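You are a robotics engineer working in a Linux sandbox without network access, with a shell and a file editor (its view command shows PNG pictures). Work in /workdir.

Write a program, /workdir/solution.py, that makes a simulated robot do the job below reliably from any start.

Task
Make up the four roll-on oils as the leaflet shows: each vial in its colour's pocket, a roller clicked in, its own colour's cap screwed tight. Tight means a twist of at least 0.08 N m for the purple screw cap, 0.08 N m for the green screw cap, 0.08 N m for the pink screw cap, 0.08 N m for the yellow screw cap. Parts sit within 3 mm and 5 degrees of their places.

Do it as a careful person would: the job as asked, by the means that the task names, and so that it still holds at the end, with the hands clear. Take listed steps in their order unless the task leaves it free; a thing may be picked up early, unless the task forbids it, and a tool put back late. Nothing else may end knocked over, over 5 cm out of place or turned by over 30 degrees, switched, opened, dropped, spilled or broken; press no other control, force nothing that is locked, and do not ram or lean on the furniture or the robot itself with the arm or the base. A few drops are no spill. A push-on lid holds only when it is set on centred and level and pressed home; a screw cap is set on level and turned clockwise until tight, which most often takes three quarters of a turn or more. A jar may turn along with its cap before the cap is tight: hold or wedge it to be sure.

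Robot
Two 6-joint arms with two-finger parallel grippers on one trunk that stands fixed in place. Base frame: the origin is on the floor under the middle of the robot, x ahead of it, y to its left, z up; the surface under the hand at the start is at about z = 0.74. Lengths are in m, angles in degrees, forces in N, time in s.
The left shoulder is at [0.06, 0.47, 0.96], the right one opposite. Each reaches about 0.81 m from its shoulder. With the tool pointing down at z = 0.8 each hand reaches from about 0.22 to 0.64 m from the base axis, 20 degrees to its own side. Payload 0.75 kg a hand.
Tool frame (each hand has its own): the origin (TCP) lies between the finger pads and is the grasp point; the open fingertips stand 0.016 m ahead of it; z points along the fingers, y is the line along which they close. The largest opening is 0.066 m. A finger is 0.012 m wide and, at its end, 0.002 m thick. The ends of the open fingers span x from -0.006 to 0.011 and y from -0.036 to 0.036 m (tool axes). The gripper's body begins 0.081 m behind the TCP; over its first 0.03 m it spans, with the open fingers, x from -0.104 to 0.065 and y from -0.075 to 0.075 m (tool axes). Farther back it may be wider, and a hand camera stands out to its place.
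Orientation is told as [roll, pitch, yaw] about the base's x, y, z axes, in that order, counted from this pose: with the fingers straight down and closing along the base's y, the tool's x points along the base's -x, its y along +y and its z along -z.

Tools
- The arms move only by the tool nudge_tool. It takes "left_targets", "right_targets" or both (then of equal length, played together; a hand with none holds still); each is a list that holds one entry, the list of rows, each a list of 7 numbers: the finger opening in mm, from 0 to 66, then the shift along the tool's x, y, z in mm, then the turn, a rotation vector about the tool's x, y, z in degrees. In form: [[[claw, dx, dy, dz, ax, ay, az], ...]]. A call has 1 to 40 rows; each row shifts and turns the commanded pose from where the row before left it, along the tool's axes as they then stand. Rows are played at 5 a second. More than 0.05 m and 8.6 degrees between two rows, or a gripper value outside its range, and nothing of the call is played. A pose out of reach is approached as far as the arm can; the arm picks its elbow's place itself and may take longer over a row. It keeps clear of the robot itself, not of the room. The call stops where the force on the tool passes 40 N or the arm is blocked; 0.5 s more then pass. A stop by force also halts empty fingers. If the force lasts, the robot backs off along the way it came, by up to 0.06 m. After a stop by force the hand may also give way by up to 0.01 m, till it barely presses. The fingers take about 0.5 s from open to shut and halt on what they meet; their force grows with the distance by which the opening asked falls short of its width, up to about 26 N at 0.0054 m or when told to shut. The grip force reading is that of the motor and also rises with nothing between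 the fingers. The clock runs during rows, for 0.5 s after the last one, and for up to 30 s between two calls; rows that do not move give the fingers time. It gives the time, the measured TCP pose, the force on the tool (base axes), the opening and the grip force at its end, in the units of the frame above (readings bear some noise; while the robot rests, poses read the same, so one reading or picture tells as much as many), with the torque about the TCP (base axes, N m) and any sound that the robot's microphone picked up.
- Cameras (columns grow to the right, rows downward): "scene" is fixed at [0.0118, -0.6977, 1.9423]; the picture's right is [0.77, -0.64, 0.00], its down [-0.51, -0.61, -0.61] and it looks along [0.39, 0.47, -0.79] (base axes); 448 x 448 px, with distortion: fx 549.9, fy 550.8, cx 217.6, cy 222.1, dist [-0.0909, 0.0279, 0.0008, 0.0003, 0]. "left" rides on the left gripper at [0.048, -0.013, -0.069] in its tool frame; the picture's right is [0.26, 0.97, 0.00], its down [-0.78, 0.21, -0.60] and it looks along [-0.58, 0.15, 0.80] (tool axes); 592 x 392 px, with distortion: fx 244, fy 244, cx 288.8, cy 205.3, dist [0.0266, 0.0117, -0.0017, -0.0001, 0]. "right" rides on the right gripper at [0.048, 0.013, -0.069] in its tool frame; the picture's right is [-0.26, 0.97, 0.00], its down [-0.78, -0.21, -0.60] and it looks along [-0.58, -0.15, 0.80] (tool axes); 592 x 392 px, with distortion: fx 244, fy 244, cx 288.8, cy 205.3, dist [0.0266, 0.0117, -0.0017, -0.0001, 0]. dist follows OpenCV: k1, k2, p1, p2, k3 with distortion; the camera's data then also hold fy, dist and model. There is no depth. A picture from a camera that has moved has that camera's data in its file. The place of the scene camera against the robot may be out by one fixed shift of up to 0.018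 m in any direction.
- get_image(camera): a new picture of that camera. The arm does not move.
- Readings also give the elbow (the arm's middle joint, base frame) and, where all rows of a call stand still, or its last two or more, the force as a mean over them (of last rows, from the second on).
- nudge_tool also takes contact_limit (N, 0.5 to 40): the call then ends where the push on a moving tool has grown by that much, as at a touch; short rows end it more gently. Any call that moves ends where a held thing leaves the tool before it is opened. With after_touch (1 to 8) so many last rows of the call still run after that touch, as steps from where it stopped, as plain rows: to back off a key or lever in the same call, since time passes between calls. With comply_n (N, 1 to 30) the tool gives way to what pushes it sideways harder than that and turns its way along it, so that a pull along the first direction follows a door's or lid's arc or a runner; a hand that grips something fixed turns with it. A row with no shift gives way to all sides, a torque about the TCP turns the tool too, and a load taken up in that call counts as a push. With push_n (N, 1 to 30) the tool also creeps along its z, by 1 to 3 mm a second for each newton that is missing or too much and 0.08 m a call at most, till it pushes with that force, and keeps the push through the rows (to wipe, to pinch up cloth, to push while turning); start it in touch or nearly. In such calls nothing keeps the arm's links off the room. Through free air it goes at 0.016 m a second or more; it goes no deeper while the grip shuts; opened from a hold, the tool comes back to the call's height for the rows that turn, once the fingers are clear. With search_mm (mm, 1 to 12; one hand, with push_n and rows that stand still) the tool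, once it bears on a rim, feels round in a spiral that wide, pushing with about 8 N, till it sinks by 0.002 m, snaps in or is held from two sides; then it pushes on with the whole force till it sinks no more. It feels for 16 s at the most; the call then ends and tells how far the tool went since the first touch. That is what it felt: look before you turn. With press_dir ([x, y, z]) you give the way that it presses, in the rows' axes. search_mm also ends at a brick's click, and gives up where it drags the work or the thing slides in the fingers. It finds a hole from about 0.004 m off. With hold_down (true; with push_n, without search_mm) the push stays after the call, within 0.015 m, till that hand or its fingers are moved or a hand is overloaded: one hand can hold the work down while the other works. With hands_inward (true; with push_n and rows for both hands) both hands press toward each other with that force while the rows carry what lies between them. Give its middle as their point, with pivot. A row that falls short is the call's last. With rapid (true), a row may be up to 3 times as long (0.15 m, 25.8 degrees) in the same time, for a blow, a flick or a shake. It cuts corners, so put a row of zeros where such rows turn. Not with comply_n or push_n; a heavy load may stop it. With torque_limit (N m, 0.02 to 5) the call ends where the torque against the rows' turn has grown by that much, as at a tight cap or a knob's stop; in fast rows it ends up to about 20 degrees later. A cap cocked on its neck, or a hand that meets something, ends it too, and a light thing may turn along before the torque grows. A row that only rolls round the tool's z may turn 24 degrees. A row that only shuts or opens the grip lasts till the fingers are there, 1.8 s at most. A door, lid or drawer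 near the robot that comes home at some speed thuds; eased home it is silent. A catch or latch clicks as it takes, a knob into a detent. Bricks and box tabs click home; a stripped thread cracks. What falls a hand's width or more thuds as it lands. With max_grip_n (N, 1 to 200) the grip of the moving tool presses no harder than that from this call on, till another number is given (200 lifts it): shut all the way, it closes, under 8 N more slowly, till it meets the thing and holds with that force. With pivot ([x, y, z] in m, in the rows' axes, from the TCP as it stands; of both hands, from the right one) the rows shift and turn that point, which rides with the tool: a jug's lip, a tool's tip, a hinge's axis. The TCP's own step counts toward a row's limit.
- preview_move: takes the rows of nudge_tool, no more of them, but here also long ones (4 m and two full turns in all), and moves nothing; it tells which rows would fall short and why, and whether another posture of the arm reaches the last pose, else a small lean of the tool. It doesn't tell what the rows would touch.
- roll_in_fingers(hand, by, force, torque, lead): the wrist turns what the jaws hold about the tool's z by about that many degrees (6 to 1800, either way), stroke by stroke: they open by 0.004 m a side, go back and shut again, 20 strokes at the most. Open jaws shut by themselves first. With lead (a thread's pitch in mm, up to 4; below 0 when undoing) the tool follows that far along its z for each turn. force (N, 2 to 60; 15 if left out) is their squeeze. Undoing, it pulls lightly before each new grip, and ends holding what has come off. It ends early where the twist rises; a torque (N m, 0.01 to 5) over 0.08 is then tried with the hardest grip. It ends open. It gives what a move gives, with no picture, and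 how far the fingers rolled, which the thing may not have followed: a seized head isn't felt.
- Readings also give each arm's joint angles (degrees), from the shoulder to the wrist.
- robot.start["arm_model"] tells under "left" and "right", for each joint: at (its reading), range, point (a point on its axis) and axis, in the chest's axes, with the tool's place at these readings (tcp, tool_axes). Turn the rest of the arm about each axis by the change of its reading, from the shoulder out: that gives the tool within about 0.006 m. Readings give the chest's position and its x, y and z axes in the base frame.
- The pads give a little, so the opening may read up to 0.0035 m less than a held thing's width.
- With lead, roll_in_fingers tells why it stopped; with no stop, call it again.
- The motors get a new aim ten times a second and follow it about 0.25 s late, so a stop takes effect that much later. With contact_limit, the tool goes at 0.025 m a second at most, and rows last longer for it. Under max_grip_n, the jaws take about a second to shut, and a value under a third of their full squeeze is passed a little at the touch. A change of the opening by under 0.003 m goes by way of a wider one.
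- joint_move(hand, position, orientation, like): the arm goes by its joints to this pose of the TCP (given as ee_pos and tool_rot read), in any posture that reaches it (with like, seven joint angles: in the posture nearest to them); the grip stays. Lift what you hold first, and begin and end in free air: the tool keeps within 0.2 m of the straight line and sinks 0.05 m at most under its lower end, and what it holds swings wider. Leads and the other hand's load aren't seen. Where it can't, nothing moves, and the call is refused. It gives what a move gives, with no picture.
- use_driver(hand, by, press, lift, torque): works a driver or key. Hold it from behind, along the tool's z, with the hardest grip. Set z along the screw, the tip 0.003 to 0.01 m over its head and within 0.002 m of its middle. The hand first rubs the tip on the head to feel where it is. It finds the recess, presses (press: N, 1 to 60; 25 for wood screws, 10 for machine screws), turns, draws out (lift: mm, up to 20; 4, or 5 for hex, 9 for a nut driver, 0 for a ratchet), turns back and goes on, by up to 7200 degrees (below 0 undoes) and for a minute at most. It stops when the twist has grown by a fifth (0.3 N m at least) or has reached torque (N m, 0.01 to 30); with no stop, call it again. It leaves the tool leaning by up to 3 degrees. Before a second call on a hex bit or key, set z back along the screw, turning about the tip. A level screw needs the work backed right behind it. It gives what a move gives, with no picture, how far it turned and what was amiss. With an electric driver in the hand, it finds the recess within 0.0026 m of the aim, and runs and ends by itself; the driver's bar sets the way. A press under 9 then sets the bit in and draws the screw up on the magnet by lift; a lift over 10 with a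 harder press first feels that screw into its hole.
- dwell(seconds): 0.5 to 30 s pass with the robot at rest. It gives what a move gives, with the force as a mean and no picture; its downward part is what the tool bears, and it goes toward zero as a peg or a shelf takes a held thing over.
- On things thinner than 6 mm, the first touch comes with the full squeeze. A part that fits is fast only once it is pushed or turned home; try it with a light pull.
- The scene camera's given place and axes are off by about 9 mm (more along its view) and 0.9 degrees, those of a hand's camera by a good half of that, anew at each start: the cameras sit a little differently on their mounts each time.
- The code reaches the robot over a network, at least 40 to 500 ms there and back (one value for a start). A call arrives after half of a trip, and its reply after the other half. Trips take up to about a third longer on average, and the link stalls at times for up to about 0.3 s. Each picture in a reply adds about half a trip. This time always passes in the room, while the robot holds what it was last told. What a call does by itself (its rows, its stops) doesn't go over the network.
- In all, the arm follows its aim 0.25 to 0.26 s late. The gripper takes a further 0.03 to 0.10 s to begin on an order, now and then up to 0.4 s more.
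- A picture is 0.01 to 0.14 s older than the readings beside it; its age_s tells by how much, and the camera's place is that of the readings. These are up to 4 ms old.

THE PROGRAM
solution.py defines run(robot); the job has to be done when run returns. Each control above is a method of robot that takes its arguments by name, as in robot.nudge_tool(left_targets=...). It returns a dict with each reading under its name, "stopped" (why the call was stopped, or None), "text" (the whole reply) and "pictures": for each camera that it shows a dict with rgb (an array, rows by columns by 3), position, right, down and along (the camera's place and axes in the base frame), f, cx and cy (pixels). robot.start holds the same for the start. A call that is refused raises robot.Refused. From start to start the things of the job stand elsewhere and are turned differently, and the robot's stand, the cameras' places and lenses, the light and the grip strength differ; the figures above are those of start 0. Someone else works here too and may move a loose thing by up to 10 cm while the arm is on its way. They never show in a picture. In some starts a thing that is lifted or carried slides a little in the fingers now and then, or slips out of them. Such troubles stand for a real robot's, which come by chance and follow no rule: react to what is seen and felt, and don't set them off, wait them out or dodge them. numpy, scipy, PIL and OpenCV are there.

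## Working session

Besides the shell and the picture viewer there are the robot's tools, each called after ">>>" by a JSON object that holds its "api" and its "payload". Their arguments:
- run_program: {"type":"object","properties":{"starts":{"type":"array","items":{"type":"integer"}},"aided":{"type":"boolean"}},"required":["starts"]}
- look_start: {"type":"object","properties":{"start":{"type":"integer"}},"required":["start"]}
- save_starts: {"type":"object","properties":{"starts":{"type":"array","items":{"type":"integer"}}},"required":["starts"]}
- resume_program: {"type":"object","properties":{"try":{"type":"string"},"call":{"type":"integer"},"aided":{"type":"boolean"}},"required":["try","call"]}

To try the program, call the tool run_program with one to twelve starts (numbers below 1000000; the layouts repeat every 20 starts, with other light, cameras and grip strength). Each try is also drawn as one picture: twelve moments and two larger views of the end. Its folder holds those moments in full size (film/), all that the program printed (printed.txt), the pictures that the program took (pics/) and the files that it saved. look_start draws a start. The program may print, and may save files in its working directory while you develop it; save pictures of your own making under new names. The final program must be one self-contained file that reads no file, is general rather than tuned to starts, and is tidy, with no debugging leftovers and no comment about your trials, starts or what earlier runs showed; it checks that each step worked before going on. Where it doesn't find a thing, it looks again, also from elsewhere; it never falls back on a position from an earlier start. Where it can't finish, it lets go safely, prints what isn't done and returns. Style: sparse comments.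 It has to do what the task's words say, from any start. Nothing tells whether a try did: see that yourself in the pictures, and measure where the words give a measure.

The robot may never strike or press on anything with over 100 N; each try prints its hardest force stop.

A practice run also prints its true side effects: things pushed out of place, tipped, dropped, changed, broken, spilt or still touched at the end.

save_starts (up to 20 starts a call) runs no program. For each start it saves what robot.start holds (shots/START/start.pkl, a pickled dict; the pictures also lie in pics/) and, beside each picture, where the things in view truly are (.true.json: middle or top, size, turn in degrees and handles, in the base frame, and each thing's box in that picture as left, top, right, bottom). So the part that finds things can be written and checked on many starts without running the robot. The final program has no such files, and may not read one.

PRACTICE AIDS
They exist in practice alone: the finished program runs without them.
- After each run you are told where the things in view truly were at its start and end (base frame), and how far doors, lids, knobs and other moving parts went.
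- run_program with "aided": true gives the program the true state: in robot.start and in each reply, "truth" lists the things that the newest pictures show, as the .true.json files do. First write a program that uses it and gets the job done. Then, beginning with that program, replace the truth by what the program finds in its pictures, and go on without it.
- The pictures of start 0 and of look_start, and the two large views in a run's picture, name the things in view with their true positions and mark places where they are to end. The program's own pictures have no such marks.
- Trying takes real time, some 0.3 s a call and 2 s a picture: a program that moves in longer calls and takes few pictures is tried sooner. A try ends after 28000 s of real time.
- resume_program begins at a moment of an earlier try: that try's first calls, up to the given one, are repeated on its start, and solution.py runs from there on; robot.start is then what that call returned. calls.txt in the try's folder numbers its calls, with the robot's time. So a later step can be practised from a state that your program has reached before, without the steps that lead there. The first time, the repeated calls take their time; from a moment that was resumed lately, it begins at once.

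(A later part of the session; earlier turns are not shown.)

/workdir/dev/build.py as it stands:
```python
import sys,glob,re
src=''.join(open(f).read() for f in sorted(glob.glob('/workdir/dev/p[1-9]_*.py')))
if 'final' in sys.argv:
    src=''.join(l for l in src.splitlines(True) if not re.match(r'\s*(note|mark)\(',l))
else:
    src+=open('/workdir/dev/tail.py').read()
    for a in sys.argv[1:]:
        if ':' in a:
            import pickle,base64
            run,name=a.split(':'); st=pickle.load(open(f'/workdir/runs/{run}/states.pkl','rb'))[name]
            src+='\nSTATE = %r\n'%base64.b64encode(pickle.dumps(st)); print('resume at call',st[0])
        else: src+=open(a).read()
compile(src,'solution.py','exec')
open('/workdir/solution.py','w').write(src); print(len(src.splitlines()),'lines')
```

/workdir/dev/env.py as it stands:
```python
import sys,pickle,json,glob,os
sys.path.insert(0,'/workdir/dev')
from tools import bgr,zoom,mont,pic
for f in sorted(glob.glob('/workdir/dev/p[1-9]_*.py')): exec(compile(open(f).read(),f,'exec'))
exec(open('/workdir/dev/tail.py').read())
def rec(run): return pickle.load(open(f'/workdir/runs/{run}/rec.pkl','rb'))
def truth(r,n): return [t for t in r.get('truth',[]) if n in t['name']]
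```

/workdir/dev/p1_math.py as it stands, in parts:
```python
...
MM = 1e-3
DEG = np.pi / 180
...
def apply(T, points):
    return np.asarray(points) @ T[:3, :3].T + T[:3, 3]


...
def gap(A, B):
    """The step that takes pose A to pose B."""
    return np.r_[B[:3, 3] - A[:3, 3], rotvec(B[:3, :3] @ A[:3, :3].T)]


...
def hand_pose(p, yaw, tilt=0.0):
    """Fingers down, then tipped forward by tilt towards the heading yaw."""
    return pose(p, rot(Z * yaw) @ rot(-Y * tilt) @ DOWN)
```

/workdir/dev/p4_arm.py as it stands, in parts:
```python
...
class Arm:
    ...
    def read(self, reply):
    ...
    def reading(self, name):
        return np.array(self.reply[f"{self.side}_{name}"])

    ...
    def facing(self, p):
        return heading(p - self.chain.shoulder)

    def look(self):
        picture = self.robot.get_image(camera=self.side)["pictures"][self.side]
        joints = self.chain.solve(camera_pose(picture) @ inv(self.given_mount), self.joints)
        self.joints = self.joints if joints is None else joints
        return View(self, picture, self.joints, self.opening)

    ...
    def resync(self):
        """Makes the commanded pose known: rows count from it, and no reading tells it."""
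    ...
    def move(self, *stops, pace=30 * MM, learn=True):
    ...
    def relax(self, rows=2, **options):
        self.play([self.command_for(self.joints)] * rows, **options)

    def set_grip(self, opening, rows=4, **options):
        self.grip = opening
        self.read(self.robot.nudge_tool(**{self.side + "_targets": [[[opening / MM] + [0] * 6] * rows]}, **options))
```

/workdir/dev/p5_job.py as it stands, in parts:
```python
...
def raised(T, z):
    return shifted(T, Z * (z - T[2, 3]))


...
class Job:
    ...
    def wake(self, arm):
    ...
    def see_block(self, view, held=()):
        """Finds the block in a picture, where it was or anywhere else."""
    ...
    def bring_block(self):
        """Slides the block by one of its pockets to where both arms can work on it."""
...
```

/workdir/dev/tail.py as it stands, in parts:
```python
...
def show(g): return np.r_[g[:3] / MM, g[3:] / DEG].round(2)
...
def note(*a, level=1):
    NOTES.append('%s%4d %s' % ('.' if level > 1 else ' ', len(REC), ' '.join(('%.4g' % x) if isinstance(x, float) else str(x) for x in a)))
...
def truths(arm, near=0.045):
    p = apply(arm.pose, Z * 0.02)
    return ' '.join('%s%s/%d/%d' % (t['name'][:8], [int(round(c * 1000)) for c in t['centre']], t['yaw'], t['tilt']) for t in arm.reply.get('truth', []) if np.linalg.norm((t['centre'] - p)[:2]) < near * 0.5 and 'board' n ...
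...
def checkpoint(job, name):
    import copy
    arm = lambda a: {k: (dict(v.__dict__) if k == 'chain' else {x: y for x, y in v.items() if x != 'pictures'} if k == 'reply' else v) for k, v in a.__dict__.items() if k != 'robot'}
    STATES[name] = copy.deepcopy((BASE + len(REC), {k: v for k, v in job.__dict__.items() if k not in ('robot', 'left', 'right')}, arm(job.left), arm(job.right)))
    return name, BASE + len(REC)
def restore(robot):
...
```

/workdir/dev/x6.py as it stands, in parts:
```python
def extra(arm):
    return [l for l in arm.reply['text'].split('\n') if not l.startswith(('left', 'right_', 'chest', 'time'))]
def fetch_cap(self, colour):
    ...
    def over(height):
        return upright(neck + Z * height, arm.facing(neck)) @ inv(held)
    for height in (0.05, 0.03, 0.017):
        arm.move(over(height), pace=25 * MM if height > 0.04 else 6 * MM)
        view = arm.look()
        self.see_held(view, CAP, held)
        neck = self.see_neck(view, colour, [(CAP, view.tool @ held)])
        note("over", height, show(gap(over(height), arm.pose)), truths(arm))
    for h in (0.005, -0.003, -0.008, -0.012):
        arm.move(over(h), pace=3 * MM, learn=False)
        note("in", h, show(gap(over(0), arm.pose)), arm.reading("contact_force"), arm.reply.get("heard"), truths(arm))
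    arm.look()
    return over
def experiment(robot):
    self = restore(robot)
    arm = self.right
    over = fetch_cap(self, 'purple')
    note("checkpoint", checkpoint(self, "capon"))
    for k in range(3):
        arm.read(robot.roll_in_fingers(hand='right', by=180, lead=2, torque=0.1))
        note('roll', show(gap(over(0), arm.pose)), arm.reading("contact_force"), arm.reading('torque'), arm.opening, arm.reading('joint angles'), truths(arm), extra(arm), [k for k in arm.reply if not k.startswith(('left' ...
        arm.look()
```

View /workdir/runs/019_start13/film.png

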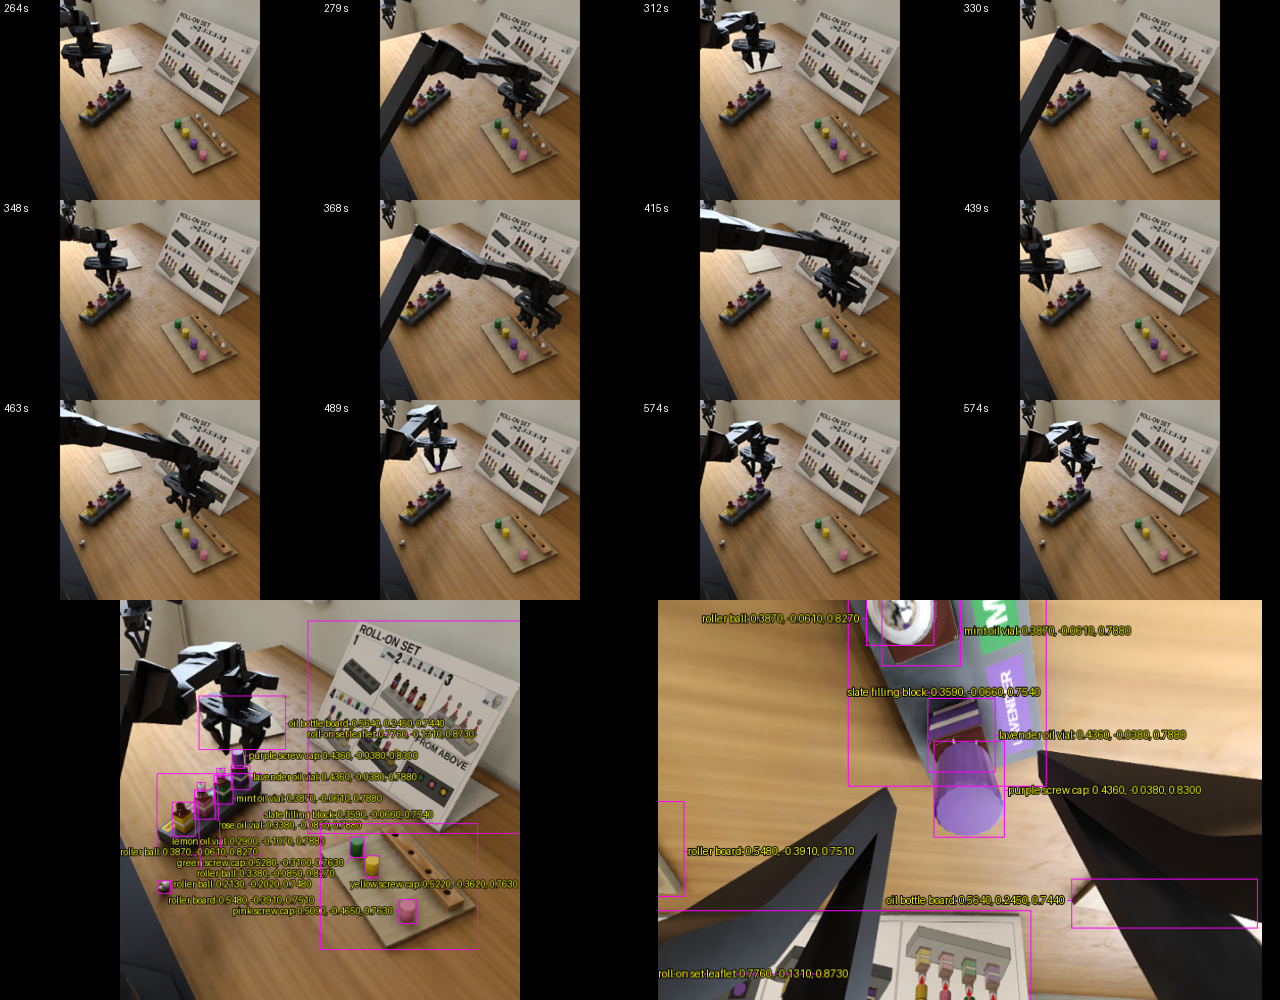

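```bash
cd /workdir && python3 - <<'E'
s=open('dev/x6.py').read()
s=s[:s.index('def experiment')]+'''def experiment(robot):
    self = restore(robot)
    arm = self.right
    over = fetch_cap(self, 'purple')
    for k, (by, tq) in enumerate(((1080, 0.12), (180, 0.12), (180, 0.2))):
        arm.read(robot.roll_in_fingers(hand='right', by=by, lead=3, torque=tq))
        note('roll', show(gap(over(0), arm.pose)), arm.reading("contact_force"), arm.reading('torque'), arm.opening, arm.reading('joint angles'), truths(arm), extra(arm), arm.reply['stopped'])
        arm.look()
    self.caps.add('purple')
    arm.grip = 54 * MM
    arm.resync()
    arm.move(raised(arm.pose, 0.9))
    over = fetch_cap(self, 'green')
    # own rows
    for stroke in range(4):
        for k in range(10):
            r = arm.read(robot.nudge_tool(right_targets=[[[0, 0, 0, 0.1, 0, 0, 6]] * 2 + [[0] * 7] * 3]))
            note('own', stroke, k, arm.reading('joint angles')[6], arm.reading('torque'), arm.reading('mean force'), truths(arm), arm.reply.get('heard'), arm.reply['stopped'])
        arm.set_grip(34 * MM)
        arm.read(robot.nudge_tool(right_targets=[[[34, 0, 0, 0, 0, 0, -20]] * 6]))
        arm.set_grip(0, 5)
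'''
s=s.replace("for h in (0.005, -0.003, -0.008, -0.012):","for h in (0.005, -0.002, -0.006):")
open('dev/x6.py','w').write(s)
E
python3 dev/build.py dev/x6.py 018_start13:rollers
```

```text
resume at call 252
1176 lines
```

>>> {"api": "resume_program", "payload": {"try": "018_start13", "call": 252, "aided": true}}

```text
start 13: the program ran to its end; ended at 711 s after 114 calls; force stops 0; side effects: rollon mint cap is still touched; picture: runs/020_start13/film.png
truly, at the start (base frame, m): slate filling block middle [0.562, -0.074, 0.754], turned -84.0 degrees; lavender oil vial middle [0.607, 0.193, 0.784], turned -99.0 degrees; mint oil vial middle [0.542, 0.294, 0.784], turned -99.0 degrees; rose oil vial middle [0.621, 0.282, 0.784], turned -99.0 degrees; lemon oil vial middle [0.528, 0.205, 0.784], turned -99.0 degrees; roller ball middle [0.606, -0.323, 0.764], turned -97.0 degrees; purple screw cap middle [0.514, -0.413, 0.763], turned -97.0 degrees; roller ball middle [0.599, -0.372, 0.764], turned -97.0 degrees; green screw cap middle [0.527, -0.31, 0.763], turned -97.0 degrees; roller ball middle [0.593, -0.422, 0.764], turned -97.0 degrees; pink screw cap middle [0.507, -0.464, 0.763], turned -97.0 degrees; roller ball middle [0.587, -0.471, 0.764], turned -97.0 degrees; yellow screw cap middle [0.52, -0.361, 0.763], turned -97.0 degrees; roller board middle [0.547, -0.391, 0.751], turned -97.0 degrees
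truly, at the end (base frame, m): slate filling block middle [0.359, -0.066, 0.754], turned -155.0 degrees; lavender oil vial middle [0.436, -0.038, 0.788], turned -154.0 degrees; mint oil vial middle [0.387, -0.061, 0.788], turned -154.0 degrees; rose oil vial middle [0.339, -0.085, 0.788], turned -155.0 degrees; lemon oil vial middle [0.29, -0.107, 0.788], turned -155.0 degrees; purple screw cap middle [0.436, -0.038, 0.83], turned 166.0 degrees; green screw cap middle [0.388, -0.061, 0.83], turned -180.0 degrees; roller ball middle [0.339, -0.085, 0.827], turned -47.0 degrees; pink screw cap middle [0.509, -0.465, 0.763], turned -97.0 degrees; roller ball middle [0.213, -0.202, 0.748], turned -74.0 degrees; yellow screw cap middle [0.522, -0.362, 0.763], turned -97.0 degrees; oil bottle board middle [0.564, 0.245, 0.744], turned -99.0 degrees; roll-on set leaflet middle [0.776, -0.131, 0.873], turned -86.0 degrees; roller board middle [0.548, -0.391, 0.751], turned -97.0 degrees
```

```bash
cd /workdir && grep -v '^\.' runs/020_start13/notes.txt | grep ' in \| roll \| own \|Error\|Trouble' | sed 's/roller b[^ ]* //' | cut -c1-600
```

```text
   24 in 0.005 [-0.4  -0.22  7.25  0.34 -0.28 -0.  ] [ 1.6  1.8 -0.1] None lavender[436, -38, 788]/-155/0 -38, 827]/-63/0 purple s[435, -38, 840]/-55/0
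   25 in -0.002 [ 0.18  0.39  1.57  0.35 -0.42  0.03] [0.5 1.  1.1] None lavender[436, -38, 788]/-155/0 -38, 827]/-63/0 purple s[436, -38, 834]/-55/0
   26 in -0.006 [ 1.78  1.99  1.47  0.64 -0.7   0.04] [0.6 1.5 7.6] None lavender[436, -37, 788]/-155/2 -36, 827]/-63/2 purple s[437, -36, 834]/-55/2
   28 roll [  -0.88   -1.5    11.72    0.63   -0.32 -148.69] [-2.3 -2.4  0.5] [ 0.03 -0.01  0.  ] 0.066 [ 48.1  52.2   0.   44.4   1.9  83.1 149.7] lavender[436, -38, 788]/-155/0 -38, 827]/-63/0 purple s[436, -38, 830]/166/0 ['fingers rolled: 510.0', 'strokes: 7'] None
   30 roll [  -1.96    0.53   13.2     0.76   -0.08 -148.6 ] [ 0.9  0.9 -0.5] [-0.01  0.06  0.02] 0 [ 48.3  52.2   0.   44.3   2.   83.1 149.8] lavender[436, -38, 788]/-155/0 -38, 827]/-63/0 purple s[436, -38, 830]/166/0 ['fingers rolled: 0.0', 'strokes: 0', 'stopped: the jaws are shut, and hold nothing'] the jaws are shut, and hold nothing
   32 roll [  -1.87    0.32   13.1     0.76   -0.08 -148.6 ] [-0.1  0.9 -0.1] [ 0.01  0.04 -0.02] 0 [ 48.3  52.2   0.   44.3   1.9  83.1 149.8] lavender[436, -38, 788]/-155/0 -38, 827]/-63/0 purple s[436, -38, 830]/166/0 ['fingers rolled: 0.0', 'strokes: 0', 'stopped: the jaws are shut, and hold nothing'] the jaws are shut, and hold nothing
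   59 in 0.005 [ 0.24  0.46  5.27  0.11 -0.    0.02] [1.3 1.2 0.3] None mint oil[387, -61, 788]/-155/0 -61, 827]/-56/0 green sc[389, -60, 845]/-64/0
   60 in -0.002 [ 0.31  0.99  0.39  0.2  -0.2   0.16] [-0.2 -1.   2.9] None mint oil[388, -61, 788]/-155/1 -61, 827]/-56/1 green sc[389, -60, 840]/-64/0
   61 in -0.006 [-1.03 -0.49 -5.32  0.06 -0.06 -0.11] [-2.  -1.9 -1. ] None mint oil[387, -62, 788]/-155/1 -62, 827]/-56/1 green sc[388, -62, 834]/-64/1
   63 own 0 0 12.4 [ 0.06 -0.08 -0.02] [-1.35 -2.15 -1.62] mint oil[387, -61, 789]/-156/1 -61, 827]/-57/1 green sc[388, -61, 834]/-76/1 None None
   64 own 0 1 24.3 [ 0.01 -0.01  0.02] [-2.25 -2.84 -1.84] mint oil[387, -61, 789]/-157/1 -61, 828]/-58/1 green sc[388, -61, 835]/-88/1 None None
   65 own 0 2 36.6 [ 0.   -0.07  0.  ] [-1.97 -3.78 -1.25] mint oil[387, -61, 790]/-156/1 -61, 828]/-58/1 green sc[388, -61, 835]/-100/1 None None
   66 own 0 3 48.6 [-0.17  0.03  0.  ] [-2.09 -3.46 -1.15] mint oil[388, -61, 790]/-155/1 -61, 828]/-56/1 green sc[388, -61, 835]/-112/1 None None
   67 own 0 4 60.7 [-0.17  0.03  0.01] [-2.13 -3.96 -0.99] mint oil[388, -61, 790]/-155/1 -61, 828]/-56/1 green sc[389, -61, 835]/-124/1 None None
   68 own 0 5 72.8 [-0.28  0.13  0.01] [-1.5  -3.55 -0.28] mint oil[388, -61, 790]/-155/1 -61, 828]/-56/1 green sc[389, -61, 835]/-136/1 None None
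   69 own 0 6 84.5 [-0.3   0.17  0.06] [-0.69 -2.54  1.77] mint oil[388, -61, 789]/-155/1 -61, 828]/-56/1 green sc[389, -61, 835]/-147/1 None None
   70 own 0 7 96.4 [-0.36  0.23  0.02] [-0.84 -1.77  1.94] mint oil[388, -61, 789]/-155/1 -61, 827]/-56/1 green sc[389, -61, 834]/-159/1 None None
   71 own 0 8 108.6 [-0.28  0.1   0.01] [-2.5  -4.07 -0.31] mint oil[388, -61, 789]/-155/1 -61, 827]/-56/1 green sc[389, -61, 834]/-171/1 None None
   72 own 0 9 120.5 [-0.22  0.15  0.04] [-2.55 -3.04 -0.07] mint oil[388, -61, 789]/-155/1 -60, 827]/-56/1 green sc[389, -60, 834]/177/1 None None
   76 own 1 0 12.3 [-0.17  0.05  0.06] [ 0.84 -0.23  0.41] mint oil[387, -61, 788]/-156/1 -62, 827]/-57/1 green sc[388, -62, 833]/165/1 None None
   77 own 1 1 24.5 [-0.13  0.08  0.05] [ 0.79 -0.03  0.08] mint oil[387, -61, 788]/-155/1 -61, 827]/-56/1 green sc[388, -61, 833]/153/1 None None
   78 own 1 2 36.6 [-0.03 -0.08  0.06] [-0.03 -1.51  0.25] mint oil[387, -61, 788]/-155/1 -61, 827]/-56/1 green sc[388, -61, 833]/141/1 None None
   79 own 1 3 48.7 [-0.09  0.    0.04] [-1.54 -3.37 -0.11] mint oil[388, -61, 788]/-155/1 -61, 827]/-56/1 green sc[388, -61, 833]/129/1 None None
   80 own 1 4 60.1 [-0.18 -0.14  0.02] [-1.22 -3.63 -0.14] mint oil[388, -61, 788]/-155/1 -61, 827]/-56/1 green sc[388, -61, 833]/118/1 None None
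   81 own 1 5 72.5 [-0.35  0.18  0.08] [-0.9  -2.88  0.88] mint oil[388, -61, 788]/-155/1 -61, 827]/-56/1 green sc[388, -61, 833]/106/1 None None
   82 own 1 6 84.6 [-0.36  0.16  0.08] [-0.53 -2.32  3.11] mint oil[388, -61, 788]/-155/1 -60, 827]/-56/1 green sc[389, -61, 832]/94/1 None None
   83 own 1 7 96.7 [-0.35  0.14  0.05] [-2.38 -4.26  0.49] mint oil[388, -60, 788]/-155/1 -60, 827]/-56/1 green sc[388, -60, 832]/82/1 None None
   84 own 1 8 108.5 [-0.29  0.18  0.04] [-2.95 -4.28  0.9 ] mint oil[388, -60, 788]/-155/1 -60, 827]/-56/1 green sc[389, -60, 832]/70/1 None None
   85 own 1 9 120.4 [-0.22  0.17  0.05] [-2.46 -3.74  3.08] mint oil[388, -60, 788]/-155/2 -60, 827]/-56/2 green sc[389, -59, 832]/58/1 None None
   89 own 2 0 12.6 [-0.17  0.    0.07] [ 0.24 -1.2   0.51] mint oil[387, -61, 788]/-155/1 -62, 827]/-56/1 green sc[388, -62, 832]/46/1 None None
   90 own 2 1 24.6 [-0.16  0.08  0.03] [ 0.09 -1.05  0.48] mint oil[387, -61, 788]/-155/1 -61, 827]/-56/1 green sc[388, -61, 832]/35/1 None None
   91 own 2 2 36.5 [-0.18  0.    0.03] [-0.02 -1.6   2.48] mint oil[388, -61, 788]/-155/1 -61, 827]/-56/1 green sc[388, -61, 832]/23/1 None None
   92 own 2 3 48.7 [-0.23 -0.01  0.02] [ 1.12 -0.87  3.37] mint oil[388, -61, 788]/-155/1 -61, 827]/-56/1 green sc[389, -61, 832]/11/1 None None
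   93 own 2 4 60.1 [-0.13 -0.1   0.04] [-0.89 -2.56  1.91] mint oil[388, -61, 788]/-155/1 -61, 827]/-56/1 green sc[389, -61, 832]/-1/1 None None
   94 own 2 5 72.3 [-0.32  0.    0.03] [-0.17 -2.59  4.02] mint oil[388, -60, 788]/-155/1 -60, 827]/-56/1 green sc[389, -60, 832]/-13/1 None None
   95 own 2 6 84.3 [-0.35  0.03  0.07] [-1.62 -4.28  4.54] mint oil[388, -60, 788]/-155/2 -60, 827]/-56/2 green sc[389, -60, 832]/-24/1 None None
   96 own 2 7 96 [-0.28  0.1   0.04] [-2.47 -5.37  3.91] mint oil[388, -60, 788]/-155/2 -59, 827]/-56/2 green sc[389, -59, 831]/-36/2 None None
   97 own 2 8 108.5 [-0.22  0.15  0.05] [-2.88 -5.04  4.78] mint oil[388, -60, 788]/-155/2 -59, 827]/-56/2 green sc[389, -59, 831]/-49/2 None None
   98 own 2 9 120.6 [-0.19  0.2   0.02] [-2.44 -4.41  4.44] mint oil[388, -60, 789]/-155/3 -58, 827]/-56/3 green sc[389, -58, 832]/-61/3 None None
  102 own 3 0 12.6 [ 0.04 -0.07  0.  ] [-1.1  -2.32 -0.09] mint oil[387, -61, 788]/-156/1 -62, 827]/-57/1 green sc[387, -62, 831]/-72/1 None None
  103 own 3 1 24.8 [-0.21  0.03  0.08] [1.31 0.02 3.51] mint oil[387, -61, 788]/-156/1 -61, 827]/-57/1 green sc[388, -61, 831]/-84/1 None None
  104 own 3 2 36.6 [-0.11 -0.19  0.07] [ 0.03 -1.94  0.83] mint oil[387, -61, 788]/-156/1 -61, 827]/-57/1 green sc[388, -61, 831]/-96/1 None None
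  105 own 3 3 48.3 [-0.08 -0.12  0.04] [-1.27 -3.97 -0.18] mint oil[387, -61, 788]/-155/1 -61, 827]/-56/1 green sc[388, -61, 831]/-108/1 None None
  106 own 3 4 60.6 [-0.23  0.05  0.04] [ 0.1  -2.65  0.99] mint oil[388, -61, 788]/-155/1 -61, 827]/-56/1 green sc[388, -61, 831]/-120/1 None None
  107 own 3 5 72.2 [-0.35 -0.02  0.03] [-1.25 -3.96  1.97] mint oil[388, -61, 788]/-155/1 -60, 827]/-56/1 green sc[388, -60, 831]/-131/1 None None
  108 own 3 6 84.7 [-0.25  0.11  0.07] [-2.37 -5.23  3.73] mint oil[388, -60, 788]/-155/1 -60, 827]/-56/1 green sc[388, -60, 830]/-144/1 None None
  109 own 3 7 96 [-0.29  0.11  0.09] [-1.86 -5.33  4.48] mint oil[388, -60, 788]/-155/2 -59, 827]/-56/2 green sc[388, -59, 830]/-155/1 None None
  110 own 3 8 108.2 [-0.26  0.11  0.05] [-2.31 -5.14  5.35] mint oil[388, -60, 788]/-155/2 -59, 827]/-56/2 green sc[388, -59, 830]/-167/2 None None
  111 own 3 9 120.5 [-0.2   0.2   0.09] [-5.31 -6.73  3.49] mint oil[388, -60, 789]/-155/3 -58, 827]/-56/3 green sc[389, -58, 831]/-180/2 None None
```

```bash
cd /workdir && python3 - <<'E'
s=open('dev/x6.py').read()
s=s[:s.index('def experiment')]+'''def experiment(robot):
    self = restore(robot)
    arm = self.right
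    over = fetch_cap(self, 'purple')
    def turn(by, step, grip=0, dz=0.0, **kw):
        n = int(round(abs(by) / step))
        return arm.read(robot.nudge_tool(right_targets=[[[grip, 0, 0, dz / n, 0, 0, by / n]] * n + [[grip] + [0] * 6] * 2], **kw))
    def say(*a):
        note(*a, arm.reading('joint angles')[6], arm.joints[5] / DEG, arm.reading('torque'), arm.reading('mean force'), arm.opening, truths(arm), arm.reply.get('heard'), arm.reply['stopped'])
    arm.relax()
    say('relaxed')
    turn(140, 10); say('first')
    arm.set_grip(34 * MM); turn(-240, 20, 34); arm.set_grip(0, 5); say('regrip')
    turn(240, 10); say('second')
    arm.set_grip(34 * MM); turn(-240, 20, 34); arm.set_grip(0, 5); say('regrip')
    turn(120, 10); say('third')
    arm.set_grip(34 * MM); turn(-140, 20, 34); arm.set_grip(0, 5); say('regrip')
    for k in range(50):
        turn(5, 2.5); say('own', k)
'''
open('dev/x6.py','w').write(s)
E
python3 dev/build.py dev/x6.py 018_start13:rollers
```

```text
resume at call 252
1174 lines
```

>>> {"api": "resume_program", "payload": {"try": "018_start13", "call": 252, "aided": true}}

```text
start 13: the program ran to its end; ended at 502 s after 26 calls; force stops 0; side effects: rollon lavender cap is still touched; picture: runs/021_start13/film.png
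truly, at the start (base frame, m): slate filling block middle [0.562, -0.074, 0.754], turned -84.0 degrees; lavender oil vial middle [0.607, 0.193, 0.784], turned -99.0 degrees; mint oil vial middle [0.542, 0.294, 0.784], turned -99.0 degrees; rose oil vial middle [0.621, 0.282, 0.784], turned -99.0 degrees; lemon oil vial middle [0.528, 0.205, 0.784], turned -99.0 degrees; roller ball middle [0.606, -0.323, 0.764], turned -97.0 degrees; purple screw cap middle [0.514, -0.413, 0.763], turned -97.0 degrees; roller ball middle [0.599, -0.372, 0.764], turned -97.0 degrees; green screw cap middle [0.527, -0.31, 0.763], turned -97.0 degrees; roller ball middle [0.593, -0.422, 0.764], turned -97.0 degrees; pink screw cap middle [0.507, -0.464, 0.763], turned -97.0 degrees; roller ball middle [0.587, -0.471, 0.764], turned -97.0 degrees; yellow screw cap middle [0.52, -0.361, 0.763], turned -97.0 degrees; roller board middle [0.547, -0.391, 0.751], turned -97.0 degrees
truly, at the end (base frame, m): slate filling block middle [0.359, -0.066, 0.754], turned -155.0 degrees; lavender oil vial middle [0.436, -0.037, 0.788], turned -155.0 degrees; mint oil vial middle [0.387, -0.061, 0.788], turned -155.0 degrees; rose oil vial middle [0.338, -0.085, 0.788], turned -155.0 degrees; lemon oil vial middle [0.29, -0.107, 0.788], turned -155.0 degrees; purple screw cap middle [0.437, -0.037, 0.834], turned -55.0 degrees; roller ball middle [0.387, -0.061, 0.827], turned -56.0 degrees; green screw cap middle [0.528, -0.31, 0.763], turned -97.0 degrees; roller ball middle [0.338, -0.085, 0.827], turned -47.0 degrees; pink screw cap middle [0.509, -0.465, 0.763], turned -97.0 degrees; roller ball middle [0.213, -0.202, 0.748], turned -74.0 degrees; yellow screw cap middle [0.522, -0.362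, 0.763], turned -97.0 degrees; oil bottle board middle [0.564, 0.245, 0.744], turned -99.0 degrees; roll-on set leaflet middle [0.776, -0.131, 0.873], turned -86.0 degrees; roller board middle [0.548, -0.391, 0.751], turned -97.0 degrees
ent') or _run)(Recorder(robot))
    ~~~~~~~~~~~~~~~~~~~~~~~~~~~~~~~~~~~~~^^^^^^^^^^^^^^^^^
  File "solution.py", line 1164, in experiment
    say('relaxed')
    ~~~^^^^^^^^^^^
  File "solution.py", line 1162, in say
    note(*a, arm.reading('joint angles')[6], arm.joints[5] / DEG, arm.reading('torque'), arm.reading('mean force'), arm.opening, truths(arm), arm.reply.get('heard'), arm.reply['stopped'])
                                                                                         ~~~~~~~~~~~^^^^^^^^^^^^^^
  File "solution.py", line 533, in reading
    return np.array(self.reply[f"{self.side}_{name}"])
                    ~~~~~~~~~~^^^^^^^^^^^^^^^^^^^^^^^
KeyError: 'right_mean force'
```

```bash
cd /workdir && grep -v '^\.' runs/021_start13/notes.txt | tail -61 | sed 's/roller b[^/]*\/[^ ]* //' | cut -c1-300
```

```text
    2    round purple [ 518. -418.  766.] 85 87 [-0.21 -0.45 -2.18  0.47 -0.33  0.03]
    2    calibrate right miss [ 2.22 -0.62  0.55] sd [1.16 0.61 0.47] [1.98 1.12 1.36] offsets [ 0.    0.19 -0.11 -1.99 -0.37 -1.16]
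    4    round purple [ 517.68 -419.62  748.  ] 80 87 [ 0.14 -0.09 -1.22  0.21 -0.06  0.06]
    4    calibrate right miss [ 1.21 -0.15  0.12] sd [1.3  0.76 0.57] [1.65 1.06 1.22] offsets [ 0.    0.1  -0.05 -2.08 -0.3  -1.09]
    6    round purple [ 517.4  -420.14  748.  ] 83 87 [ 0.22  0.2  -0.29 -0.09 -0.37  0.22]
    6    calibrate right miss [0.16 0.2  0.78] sd [1.12 0.59 0.54] [1.56 1.04 1.15] offsets [ 0.    0.08 -0.03 -2.01 -0.17 -1.3 ]
   10    round purple [ 516.93 -419.85  748.  ] 83 88 [ 0.21  0.13 -0.15 -0.25 -0.1   0.02]
   10    calibrate right miss [0.14 0.3  0.15] sd [1.01 0.51 0.52] [1.52 1.03 1.16] offsets [ 0.    0.07 -0.02 -1.93 -0.16 -1.46]
   10 [ 0.32  0.18 24.3 ]
   11 grip 0.021 25.0 [ 0.32  0.   24.3 ] purple s[516, -414, 763]/-97/0
   14   held 38 39 [-0.14 -0.11  0.7  -0.76  2.72  1.38] 0.021
   17   held 42 43 [-0.03 -0.11  1.52 -0.27  0.67  0.84] 0.021
   17   block 0 74 79 [-1.75  1.41  0.75  0.15  0.15  0.59]
   17    calibrate right miss [-1.01 -0.16 -0.35] sd [2.14 0.85 0.84] [1.11 1.05 0.81] offsets [ 0.    0.13 -0.02 -2.13 -0.27 -1.27]
   17   neck 66 92 [ 0.6   0.94  0.02 -0.19  0.3   0.32]
   17 over 0.05 [-0.72 -2.04  1.68  0.17 -0.25 -0.55] lavender[436, -38, 788]/-155/0 purple s[436, -39, 889]/-56/0
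   19   held 43 43 [ 0.02 -0.09  1.51 -0.3   0.85  0.64] 0.021
   19   block 0 72 72 [-0.01 -0.06  0.02  0.27 -0.07 -0.03]
   19    calibrate right miss [ 0.34 -0.69  0.21] sd [0.95 0.66 0.6 ] [0.98 0.93 0.72] offsets [ 0.    0.15 -0.01 -2.22 -0.08 -1.22]
   19   neck 70 92 [ 0.63  0.97 -0.05 -0.16  0.25 -0.05]
   19 over 0.03 [-1.15  0.78 -0.37 -0.24  0.16 -0.08] lavender[436, -38, 788]/-155/0 purple s[435, -37, 867]/-55/0
   21   held 42 43 [ 0.02 -0.07  1.16 -0.14 -0.29  0.86] 0.021
   21   block 0 64 69 [-0.27  0.17  0.01  0.06  0.02  0.06]
   21    calibrate right miss [ 0.04 -0.15 -0.01] sd [0.73 0.55 0.47] [1.01 0.85 0.69] offsets [ 0.    0.15 -0.01 -2.25 -0.05 -1.2 ]
   21   neck 67 88 [ 0.62  0.98 -0.01 -0.29  0.29  0.23]
   21 over 0.017 [ 0.12  0.57  2.04 -0.04 -0.18  0.05] lavender[436, -38, 788]/-155/0 purple s[436, -37, 857]/-55/0
   22 in 0.005 [-1.11 -0.92  3.14 -0.25  0.14  0.08] [-1.8 -1.6 -0.8] None lavender[436, -38, 788]/-155/0 purple s[435, -38, 840]/-55/0
   23 in -0.002 [-0.22 -0.22 -1.57 -0.24  0.14 -0.1 ] [-2.8 -4.5 -1.4] None lavender[436, -37, 790]/-155/0 purple s[436, -37, 836]/-55/0
   24 in -0.006 [ 0.75  0.18 -3.56  0.2  -0.27 -0.05] [3.  3.2 8. ] None lavender[436, -37, 788]/-155/1 purple s[437, -37, 834]/-55/1
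   26 Traceback (most recent call last):
  File "solution.py", line 1108, in run
    (globals().get('experiment') or _run)(Recorder(robot))
    ~~~~~~~~~~~~~~~~~~~~~~~~~~~~~~~~~~~~~^^^^^^^^^^^^^^^^^
  File "solution.py", line 1164, in experiment
    say('relaxed')
    ~~~^^^^^^^^^^^
  File "solution.py", line 1162, in say
    note(*a, arm.reading('joint angles')[6], arm.joints[5] / DEG, arm.reading('torque'), arm.reading('mean force'), arm.opening, truths(arm), arm.reply.get('heard'), arm.reply['stopped'])
                                                                                         ~~~~~~~~~~~^^^^^^^^^^^^^^
  File "solution.py", line 533, in reading
    return np.array(self.reply[f"{self.side}_{name}"])
                    ~~~~~~~~~~^^^^^^^^^^^^^^^^^^^^^^^
KeyError: 'right_mean force'
```

```bash
cd /workdir && sed -i "s/arm.reading('mean force'), arm.opening/arm.reading('contact_force'), arm.opening/" dev/x6.py && python3 dev/build.py dev/x6.py 018_start13:rollers
```

```text
resume at call 252
1174 lines
```

>>> {"api": "resume_program", "payload": {"try": "018_start13", "call": 252, "aided": true}}

```text
start 13: the program ran to its end; ended at 606 s after 90 calls; force stops 0; side effects: rollon lavender cap is still touched; picture: runs/022_start13/film.png
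truly, at the start (base frame, m): slate filling block middle [0.562, -0.074, 0.754], turned -84.0 degrees; lavender oil vial middle [0.607, 0.193, 0.784], turned -99.0 degrees; mint oil vial middle [0.542, 0.294, 0.784], turned -99.0 degrees; rose oil vial middle [0.621, 0.282, 0.784], turned -99.0 degrees; lemon oil vial middle [0.528, 0.205, 0.784], turned -99.0 degrees; roller ball middle [0.606, -0.323, 0.764], turned -97.0 degrees; purple screw cap middle [0.514, -0.413, 0.763], turned -97.0 degrees; roller ball middle [0.599, -0.372, 0.764], turned -97.0 degrees; green screw cap middle [0.527, -0.31, 0.763], turned -97.0 degrees; roller ball middle [0.593, -0.422, 0.764], turned -97.0 degrees; pink screw cap middle [0.507, -0.464, 0.763], turned -97.0 degrees; roller ball middle [0.587, -0.471, 0.764], turned -97.0 degrees; yellow screw cap middle [0.52, -0.361, 0.763], turned -97.0 degrees; roller board middle [0.547, -0.391, 0.751], turned -97.0 degrees
truly, at the end (base frame, m): slate filling block middle [0.359, -0.066, 0.754], turned -155.0 degrees; lavender oil vial middle [0.436, -0.039, 0.789], turned -156.0 degrees; mint oil vial middle [0.387, -0.061, 0.788], turned -155.0 degrees; rose oil vial middle [0.338, -0.085, 0.788], turned -155.0 degrees; lemon oil vial middle [0.29, -0.107, 0.788], turned -155.0 degrees; purple screw cap middle [0.437, -0.041, 0.829], turned -57.0 degrees; roller ball middle [0.387, -0.061, 0.827], turned -56.0 degrees; green screw cap middle [0.528, -0.31, 0.763], turned -97.0 degrees; roller ball middle [0.338, -0.085, 0.827], turned -47.0 degrees; pink screw cap middle [0.509, -0.465, 0.763], turned -97.0 degrees; roller ball middle [0.213, -0.202, 0.748], turned -74.0 degrees; yellow screw cap middle [0.522, -0.362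, 0.763], turned -97.0 degrees; oil bottle board middle [0.564, 0.245, 0.744], turned -99.0 degrees; roll-on set leaflet middle [0.776, -0.131, 0.873], turned -86.0 degrees; roller board middle [0.548, -0.391, 0.751], turned -97.0 degrees
```

```bash
cd /workdir && grep -v '^\.' runs/022_start13/notes.txt | tail -59 | sed 's/roller b[^/]*\/[^ ]* //' | cut -c1-300
```

```text
   25 in -0.002 [-0.66  0.14 -1.26 -0.07 -0.04 -0.11] [3.8 4.2 1.3] None lavender[436, -38, 788]/-155/0 purple s[436, -37, 837]/-55/0
   26 in -0.006 [-0.47 -0.27 -4.56 -0.21  0.1  -0.1 ] [-2.6 -3.9 -0.3] None lavender[436, -37, 788]/-155/1 purple s[436, -37, 834]/-55/1
   28 relaxed 1.2 1.187 [-0.01  0.01 -0.02] [-1.4 -0.8 -0.9] 0.0216 lavender[436, -37, 789]/-155/1 purple s[437, -37, 835]/-55/1 None None
   29 first 141.2 141.1 [-0.25  0.15  0.03] [0.9 0.  2. ] 0.0216 lavender[437, -36, 789]/-155/3 purple s[438, -34, 834]/164/3 None None
   32 regrip -98.4 -98.43 [ 0.03  0.01 -0.05] [-4.  -4.3 -0.4] 0.0216 lavender[437, -37, 790]/-155/3 purple s[438, -35, 834]/164/3 None None
   33 second 141 141 [-0.08 -0.01  0.01] [-4.3 -4.9  1.1] 0.0213 lavender[437, -37, 789]/-155/2 purple s[438, -37, 832]/-76/2 None None
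   36 regrip -98.4 -98.46 [ 0.02  0.03 -0.03] [ 1.1  1.1 -0.6] 0.0214 lavender[437, -37, 789]/-155/3 purple s[438, -35, 831]/-76/3 None None
   37 third 20.8 20.83 [-0.19 -0.01  0.03] [-2.4 -5.1 -0.5] 0.0211 lavender[437, -37, 791]/-155/3 purple s[439, -37, 832]/164/3 None None
   40 regrip -118.4 -118.4 [-0.13  0.05  0.02] [1.6 1.5 0.8] 0.0216 lavender[436, -36, 789]/-155/3 purple s[436, -34, 830]/164/3 None None
   41 own 0 -114.2 -114.2 [-0.12  0.07  0.04] [2.5 1.6 2.1] 0.0215 lavender[436, -37, 789]/-155/3 purple s[436, -34, 830]/160/3 None None
   42 own 1 -108.9 -108.9 [-0.16  0.03  0.02] [ 1.5 -0.2 -0.5] 0.0215 lavender[436, -36, 789]/-155/3 purple s[436, -34, 830]/154/3 None None
   43 own 2 -104 -104.1 [-0.06 -0.05  0.03] [-3.4 -4.2  0. ] 0.0215 lavender[436, -36, 789]/-155/3 purple s[436, -34, 830]/149/3 None None
   44 own 3 -99.1 -99.08 [-0.17  0.08  0.02] [-2.  -3.2 -0.6] 0.0215 lavender[436, -36, 789]/-155/3 purple s[436, -34, 830]/144/3 None None
   45 own 4 -94.1 -94.08 [-0.2   0.12  0.06] [3.  1.5 5.3] 0.0215 lavender[436, -36, 789]/-155/3 purple s[436, -34, 830]/139/3 None None
   46 own 5 -89.1 -89.11 [-0.21  0.14  0.01] [3.2 2.9 4.6] 0.0215 lavender[436, -36, 789]/-155/3 purple s[437, -34, 830]/134/3 None None
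   47 own 6 -84.2 -84.14 [-0.17  0.12  0.05] [3.8 2.1 5.6] 0.0215 lavender[436, -36, 789]/-155/3 purple s[437, -34, 830]/129/3 None None
   48 own 7 -79.1 -79.17 [-0.22  0.19  0.  ] [4.5 2.1 4.7] 0.0215 lavender[436, -36, 789]/-155/3 purple s[437, -34, 830]/124/3 None None
   49 own 8 -74.1 -74.16 [-0.1   0.06  0.05] [-2.5 -3.1 -0.2] 0.0215 lavender[436, -36, 789]/-155/3 purple s[437, -34, 830]/119/3 None None
   50 own 9 -68.9 -68.84 [-0.14  0.09  0.07] [-0.3 -2.5 -1.1] 0.0215 lavender[436, -36, 789]/-155/3 purple s[437, -34, 830]/114/3 None None
   51 own 10 -64.3 -64.25 [-0.14  0.03  0.02] [-1.7 -2.5  1. ] 0.0215 lavender[436, -36, 789]/-155/3 purple s[437, -34, 830]/109/3 None None
   52 own 11 -59.2 -59.24 [-0.12  0.04  0.08] [-0.6 -1.4 -0.4] 0.0215 lavender[436, -36, 789]/-155/4 purple s[437, -33, 830]/104/4 None None
   53 own 12 -54.1 -54.13 [-0.14  0.05  0.06] [-1.1 -1.7  0.4] 0.0215 lavender[436, -36, 789]/-155/4 purple s[437, -33, 830]/98/4 None None
   54 own 13 -49.1 -49.12 [-0.13  0.03  0.06] [-0.5 -1.2  0. ] 0.0214 lavender[436, -36, 789]/-155/4 purple s[438, -33, 830]/93/4 None None
   55 own 14 -44.2 -44.2 [-0.1   0.01  0.04] [-1.4 -2.4 -0.2] 0.0214 lavender[437, -36, 789]/-155/5 purple s[438, -33, 830]/88/4 None None
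   56 own 15 -39.2 -39.21 [-0.13  0.08  0.05] [3.3 3.7 3.9] 0.0214 lavender[437, -36, 789]/-155/5 purple s[438, -32, 830]/83/5 None None
   57 own 16 -34 -34.03 [-0.06  0.05  0.02] [-3.9 -3.3 -0.1] 0.0212 lavender[437, -35, 794]/-155/5 purple s[438, -32, 835]/77/5 None None
   58 own 17 -29.1 -29.13 [-0.08  0.02  0.01] [ 0.  -0.4  0.6] 0.0212 lavender[437, -35, 792]/-155/6 purple s[439, -31, 833]/72/6 None None
   59 own 18 -23.9 -23.94 [-0.05 -0.04  0.02] [ 0.  -0.1 -0.8] 0.0212 lavender[437, -35, 792]/-155/6 purple s[439, -32, 832]/67/6 None None
   60 own 19 -19 -19.06 [-0.09  0.01  0.06] [1.3 0.6 0.5] 0.0212 lavender[437, -35, 792]/-155/6 purple s[439, -32, 832]/62/6 None None
   61 own 20 -14.2 -14.17 [ 0.   -0.05  0.01] [-0.1 -1.5  0.5] 0.0213 lavender[437, -35, 792]/-155/6 purple s[440, -32, 832]/57/6 None None
   62 own 21 -9.3 -9.381 [-0.02 -0.04  0.  ] [-0.1 -0.6  0.6] 0.0213 lavender[437, -35, 792]/-155/6 purple s[440, -32, 832]/52/6 None None
   63 own 22 -4.2 -4.187 [-0.08  0.04  0.  ] [2.5 0.8 0.5] 0.0213 lavender[438, -36, 791]/-155/6 purple s[440, -32, 832]/47/6 None None
   64 own 23 0.9 0.9126 [-0.12  0.03  0.  ] [2.1 1.6 0.7] 0.0213 lavender[438, -36, 791]/-155/6 purple s[441, -33, 832]/42/6 None None
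   65 own 24 6 5.939 [ 0.02 -0.11  0.03] [-4.  -4.8 -1.9] 0.0213 lavender[438, -36, 792]/-155/6 purple s[441, -33, 832]/37/6 None None
   66 own 25 11.1 11.09 [-0.03 -0.03  0.02] [1.4 0.  0.2] 0.0212 lavender[438, -36, 792]/-155/6 purple s[441, -33, 832]/31/6 None None
   67 own 26 15.9 15.92 [-0.22  0.09  0.07] [2.5 3.2 3.7] 0.0212 lavender[438, -36, 791]/-155/6 purple s[442, -34, 831]/26/6 None None
   68 own 27 21.1 21.12 [-0.02 -0.15  0.02] [-3.6 -5.2 -0.7] 0.0212 lavender[438, -36, 792]/-155/6 purple s[442, -34, 833]/21/6 None None
   69 own 28 26 25.99 [-0.21  0.08  0.04] [4.1 2.  5.7] 0.0212 lavender[438, -36, 791]/-155/6 purple s[442, -34, 831]/16/6 None None
   70 own 29 31 31.04 [-0.29  0.1   0.06] [2.2 2.6 3.3] 0.0212 lavender[438, -36, 791]/-155/6 purple s[442, -35, 831]/11/6 None None
   71 own 30 36.1 36.1 [-0.23  0.06  0.04] [3.5 2.8 5.5] 0.0212 lavender[438, -37, 790]/-155/6 purple s[442, -35, 830]/6/6 None None
   72 own 31 41.1 41 [-0.08 -0.05  0.02] [-1.4 -3.  -2.7] 0.0212 lavender[438, -37, 790]/-155/6 purple s[442, -36, 831]/1/6 None None
   73 own 32 45.9 45.9 [-0.19 -0.02  0.02] [-1.6 -3.9  0. ] 0.0212 lavender[438, -37, 790]/-155/6 purple s[442, -36, 831]/-4/6 None None
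   74 own 33 51 50.93 [-0.21  0.03  0.04] [-1.3 -3.5 -0.3] 0.0212 lavender[438, -37, 790]/-155/6 purple s[442, -37, 830]/-9/6 None None
   75 own 34 56.2 56.22 [-0.2  -0.01  0.04] [-1.3 -3.  -1. ] 0.0212 lavender[438, -37, 790]/-155/6 purple s[442, -37, 830]/-14/6 None None
   76 own 35 60.9 60.8 [-0.29  0.1   0.02] [ 0.5 -2.4  0.6] 0.0212 lavender[438, -38, 790]/-155/6 purple s[442, -38, 830]/-19/6 None None
   77 own 36 66.1 66.12 [-0.21  0.04  0.07] [-3.3 -6.3 -1.6] 0.0212 lavender[438, -38, 791]/-155/6 purple s[442, -38, 831]/-24/6 None None
   78 own 37 70.9 70.93 [-0.12  0.01  0.04] [-5.8 -8.  -1.7] 0.0212 lavender[438, -38, 792]/-155/6 purple s[442, -38, 832]/-29/6 None None
   79 own 38 75.7 75.62 [-0.24  0.04  0.11] [-4.8 -8.  -2. ] 0.0213 lavender[438, -38, 792]/-155/5 purple s[442, -39, 832]/-34/5 None None
   80 own 39 80.9 80.92 [-0.3   0.1   0.09] [-1.3 -3.6  0.7] 0.0213 lavender[438, -38, 792]/-155/5 purple s[442, -39, 832]/-39/5 None None
   81 own 40 85.5 85.48 [-0.38  0.14  0.14] [ 0.3 -0.6  4.4] 0.0213 lavender[438, -39, 789]/-155/5 purple s[442, -39, 829]/-44/5 None None
   82 own 41 90.4 90.38 [-0.42  0.22  0.2 ] [0.5 0.1 2.1] 0.0213 lavender[438, -39, 790]/-155/5 purple s[441, -40, 830]/-48/5 None None
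   83 own 42 95.5 95.53 [-0.4   0.21  0.15] [1.9 0.6 3.1] 0.0213 lavender[438, -39, 790]/-155/5 purple s[441, -40, 830]/-53/5 None None
   84 own 43 100.3 100.4 [-0.36  0.17  0.26] [ 1.  -0.2  2.3] 0.0213 lavender[438, -39, 790]/-156/5 purple s[441, -40, 830]/-57/5 None None
   85 own 44 105.7 105.7 [-0.26  0.14  0.1 ] [ 0.  -1.2  0.8] 0.0206 lavender[438, -39, 790]/-156/4 purple s[440, -40, 829]/-56/4 None None
   86 own 45 110.2 110.2 [-0.17  0.04  0.19] [-1.7 -2.2 -1.3] 0.0206 lavender[437, -39, 789]/-156/4 purple s[440, -40, 829]/-57/4 None None
   87 own 46 115.6 115.5 [-0.21  0.12  0.22] [-0.8 -1.7 -0.6] 0.0207 lavender[437, -39, 789]/-156/4 purple s[439, -41, 829]/-57/4 None None
   88 own 47 119.9 119.9 [-0.22  0.06  0.35] [-0.1  2.6  0.1] 0.0198 lavender[437, -39, 789]/-157/3 purple s[438, -41, 829]/-57/3 None None
   89 own 48 125.8 125.8 [-0.05  0.05  0.07] [ 1.5  2.9 -0.9] 0.0188 lavender[437, -39, 789]/-156/3 purple s[438, -41, 829]/-56/3 None None
   90 own 49 130 130 [ 0.15 -0.11  0.28] [-2.9 -1.4 -1.8] 0.0188 lavender[436, -39, 789]/-156/3 purple s[437, -41, 829]/-57/3 None None
```

```bash
cd /workdir && cat > dev/d1.py <<'E'
from env import *
st,R=rec('022_start13')
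for i in list(range(21,42))+list(range(44,90,5)):
    n,kw,r=R[i]
    if n=='nudge_tool': print(i+1,r['right_ee_pos'],r['right_tool_rot'],r['right_opening'],[(t['centre'],t['tilt']) for t in r['truth'] if 'purple' in t['name']])
E
cd dev && python3 d1.py
```

```text
22 [0.4381, -0.0389, 0.8669] [1.9, 0.1, 46.6] 0.0216 [([0.436, -0.039, 0.854], 0)]
24 [0.4378, -0.0384, 0.8523] [2.0, 0.4, 46.6] 0.0216 [([0.435, -0.038, 0.84], 1)]
25 [0.4387, -0.037, 0.85] [2.1, 0.0, 46.5] 0.0216 [([0.436, -0.037, 0.837], 0)]
26 [0.4389, -0.0374, 0.8467] [2.1, 0.2, 46.5] 0.0216 [([0.436, -0.037, 0.834], 1)]
28 [0.4391, -0.037, 0.8479] [2.0, 0.2, 46.6] 0.0216 [([0.437, -0.037, 0.835], 1)]
29 [0.4386, -0.0392, 0.8461] [-1.8, 0.7, -93.4] 0.0216 [([0.438, -0.034, 0.834], 3)]
30 [0.4389, -0.0376, 0.8463] [-1.7, 1.1, -93.4] 0.0336 [([0.436, -0.038, 0.833], 0)]
31 [0.4385, -0.0376, 0.8466] [0.0, -2.0, 146.2] 0.0336 [([0.436, -0.038, 0.833], 0)]
32 [0.4385, -0.0374, 0.8474] [0.0, -1.9, 146.3] 0.0216 [([0.438, -0.035, 0.834], 3)]
33 [0.4384, -0.0393, 0.8456] [-1.8, 0.6, -93.2] 0.0213 [([0.438, -0.037, 0.832], 2)]
34 [0.4383, -0.0383, 0.8461] [-1.9, 0.8, -93.5] 0.0345 [([0.435, -0.038, 0.831], 0)]
35 [0.4387, -0.0372, 0.8459] [-0.2, -2.0, 146.2] 0.0345 [([0.435, -0.038, 0.831], 0)]
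36 [0.4387, -0.0372, 0.846] [-0.2, -1.9, 146.3] 0.0214 [([0.438, -0.035, 0.831], 3)]
37 [0.4398, -0.0391, 0.8472] [1.5, 0.9, 26.9] 0.0211 [([0.439, -0.037, 0.832], 3)]
38 [0.4398, -0.0379, 0.8483] [1.7, 0.8, 26.6] 0.0343 [([0.435, -0.038, 0.83], 0)]
39 [0.4393, -0.0369, 0.8481] [-0.9, -1.7, 166.3] 0.0343 [([0.435, -0.038, 0.83], 0)]
40 [0.4393, -0.0368, 0.8481] [-0.9, -1.7, 166.2] 0.0216 [([0.436, -0.034, 0.83], 3)]
41 [0.4394, -0.0373, 0.8481] [-0.7, -1.8, 162.0] 0.0215 [([0.436, -0.034, 0.83], 3)]
42 [0.4396, -0.0375, 0.8481] [-0.6, -1.8, 156.7] 0.0215 [([0.436, -0.034, 0.83], 3)]
45 [0.4398, -0.038, 0.8477] [0.0, -1.9, 141.8] 0.0215 [([0.436, -0.034, 0.83], 3)]
50 [0.4397, -0.0388, 0.8477] [0.9, -1.7, 116.5] 0.0215 [([0.437, -0.034, 0.83], 3)]
55 [0.4391, -0.0382, 0.848] [1.5, -1.3, 91.9] 0.0214 [([0.438, -0.033, 0.83], 4)]
60 [0.4395, -0.037, 0.8502] [1.9, -0.7, 66.8] 0.0212 [([0.439, -0.032, 0.832], 6)]
65 [0.4397, -0.0377, 0.85] [1.9, 0.2, 41.8] 0.0213 [([0.441, -0.033, 0.832], 6)]
70 [0.4405, -0.038, 0.8488] [1.5, 0.9, 16.7] 0.0212 [([0.442, -0.035, 0.831], 6)]
75 [0.4402, -0.0392, 0.8484] [0.7, 1.5, -8.5] 0.0212 [([0.442, -0.037, 0.83], 6)]
80 [0.4403, -0.0397, 0.8495] [-0.2, 1.6, -33.2] 0.0213 [([0.442, -0.039, 0.832], 5)]
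85 [0.4384, -0.0383, 0.8472] [-0.9, 1.7, -57.9] 0.0206 [([0.44, -0.04, 0.829], 4)]
90 [0.4362, -0.0348, 0.8474] [-1.5, 1.6, -82.0] 0.0188 [([0.437, -0.041, 0.829], 3)]
```

```bash
cd /workdir && cat > dev/x7.py <<'E'

def experiment(robot):
    self = Job(robot)
    arm = self.right
    self.wake(arm)
    self.bring_block()
    note('checkpoint', checkpoint(self, 'axis'))
    for dz, off in ((0.10, 0.0), (0.05, 0.03)):
        p = apply(self.block, [off, 0, dz])
        yaw = arm.facing(p)
        arm.move(hand_pose(p, yaw))
        for a in (-60, -120, -60, 0, 60, 120, 60):
            arm.move(hand_pose(p, yaw + a * DEG))
            if a != -60 or dz < 0.1:
                self.see_block(arm.look())
        arm.move(hand_pose(p, yaw))
E
python3 dev/build.py dev/x7.py
```

```text
1131 lines
```

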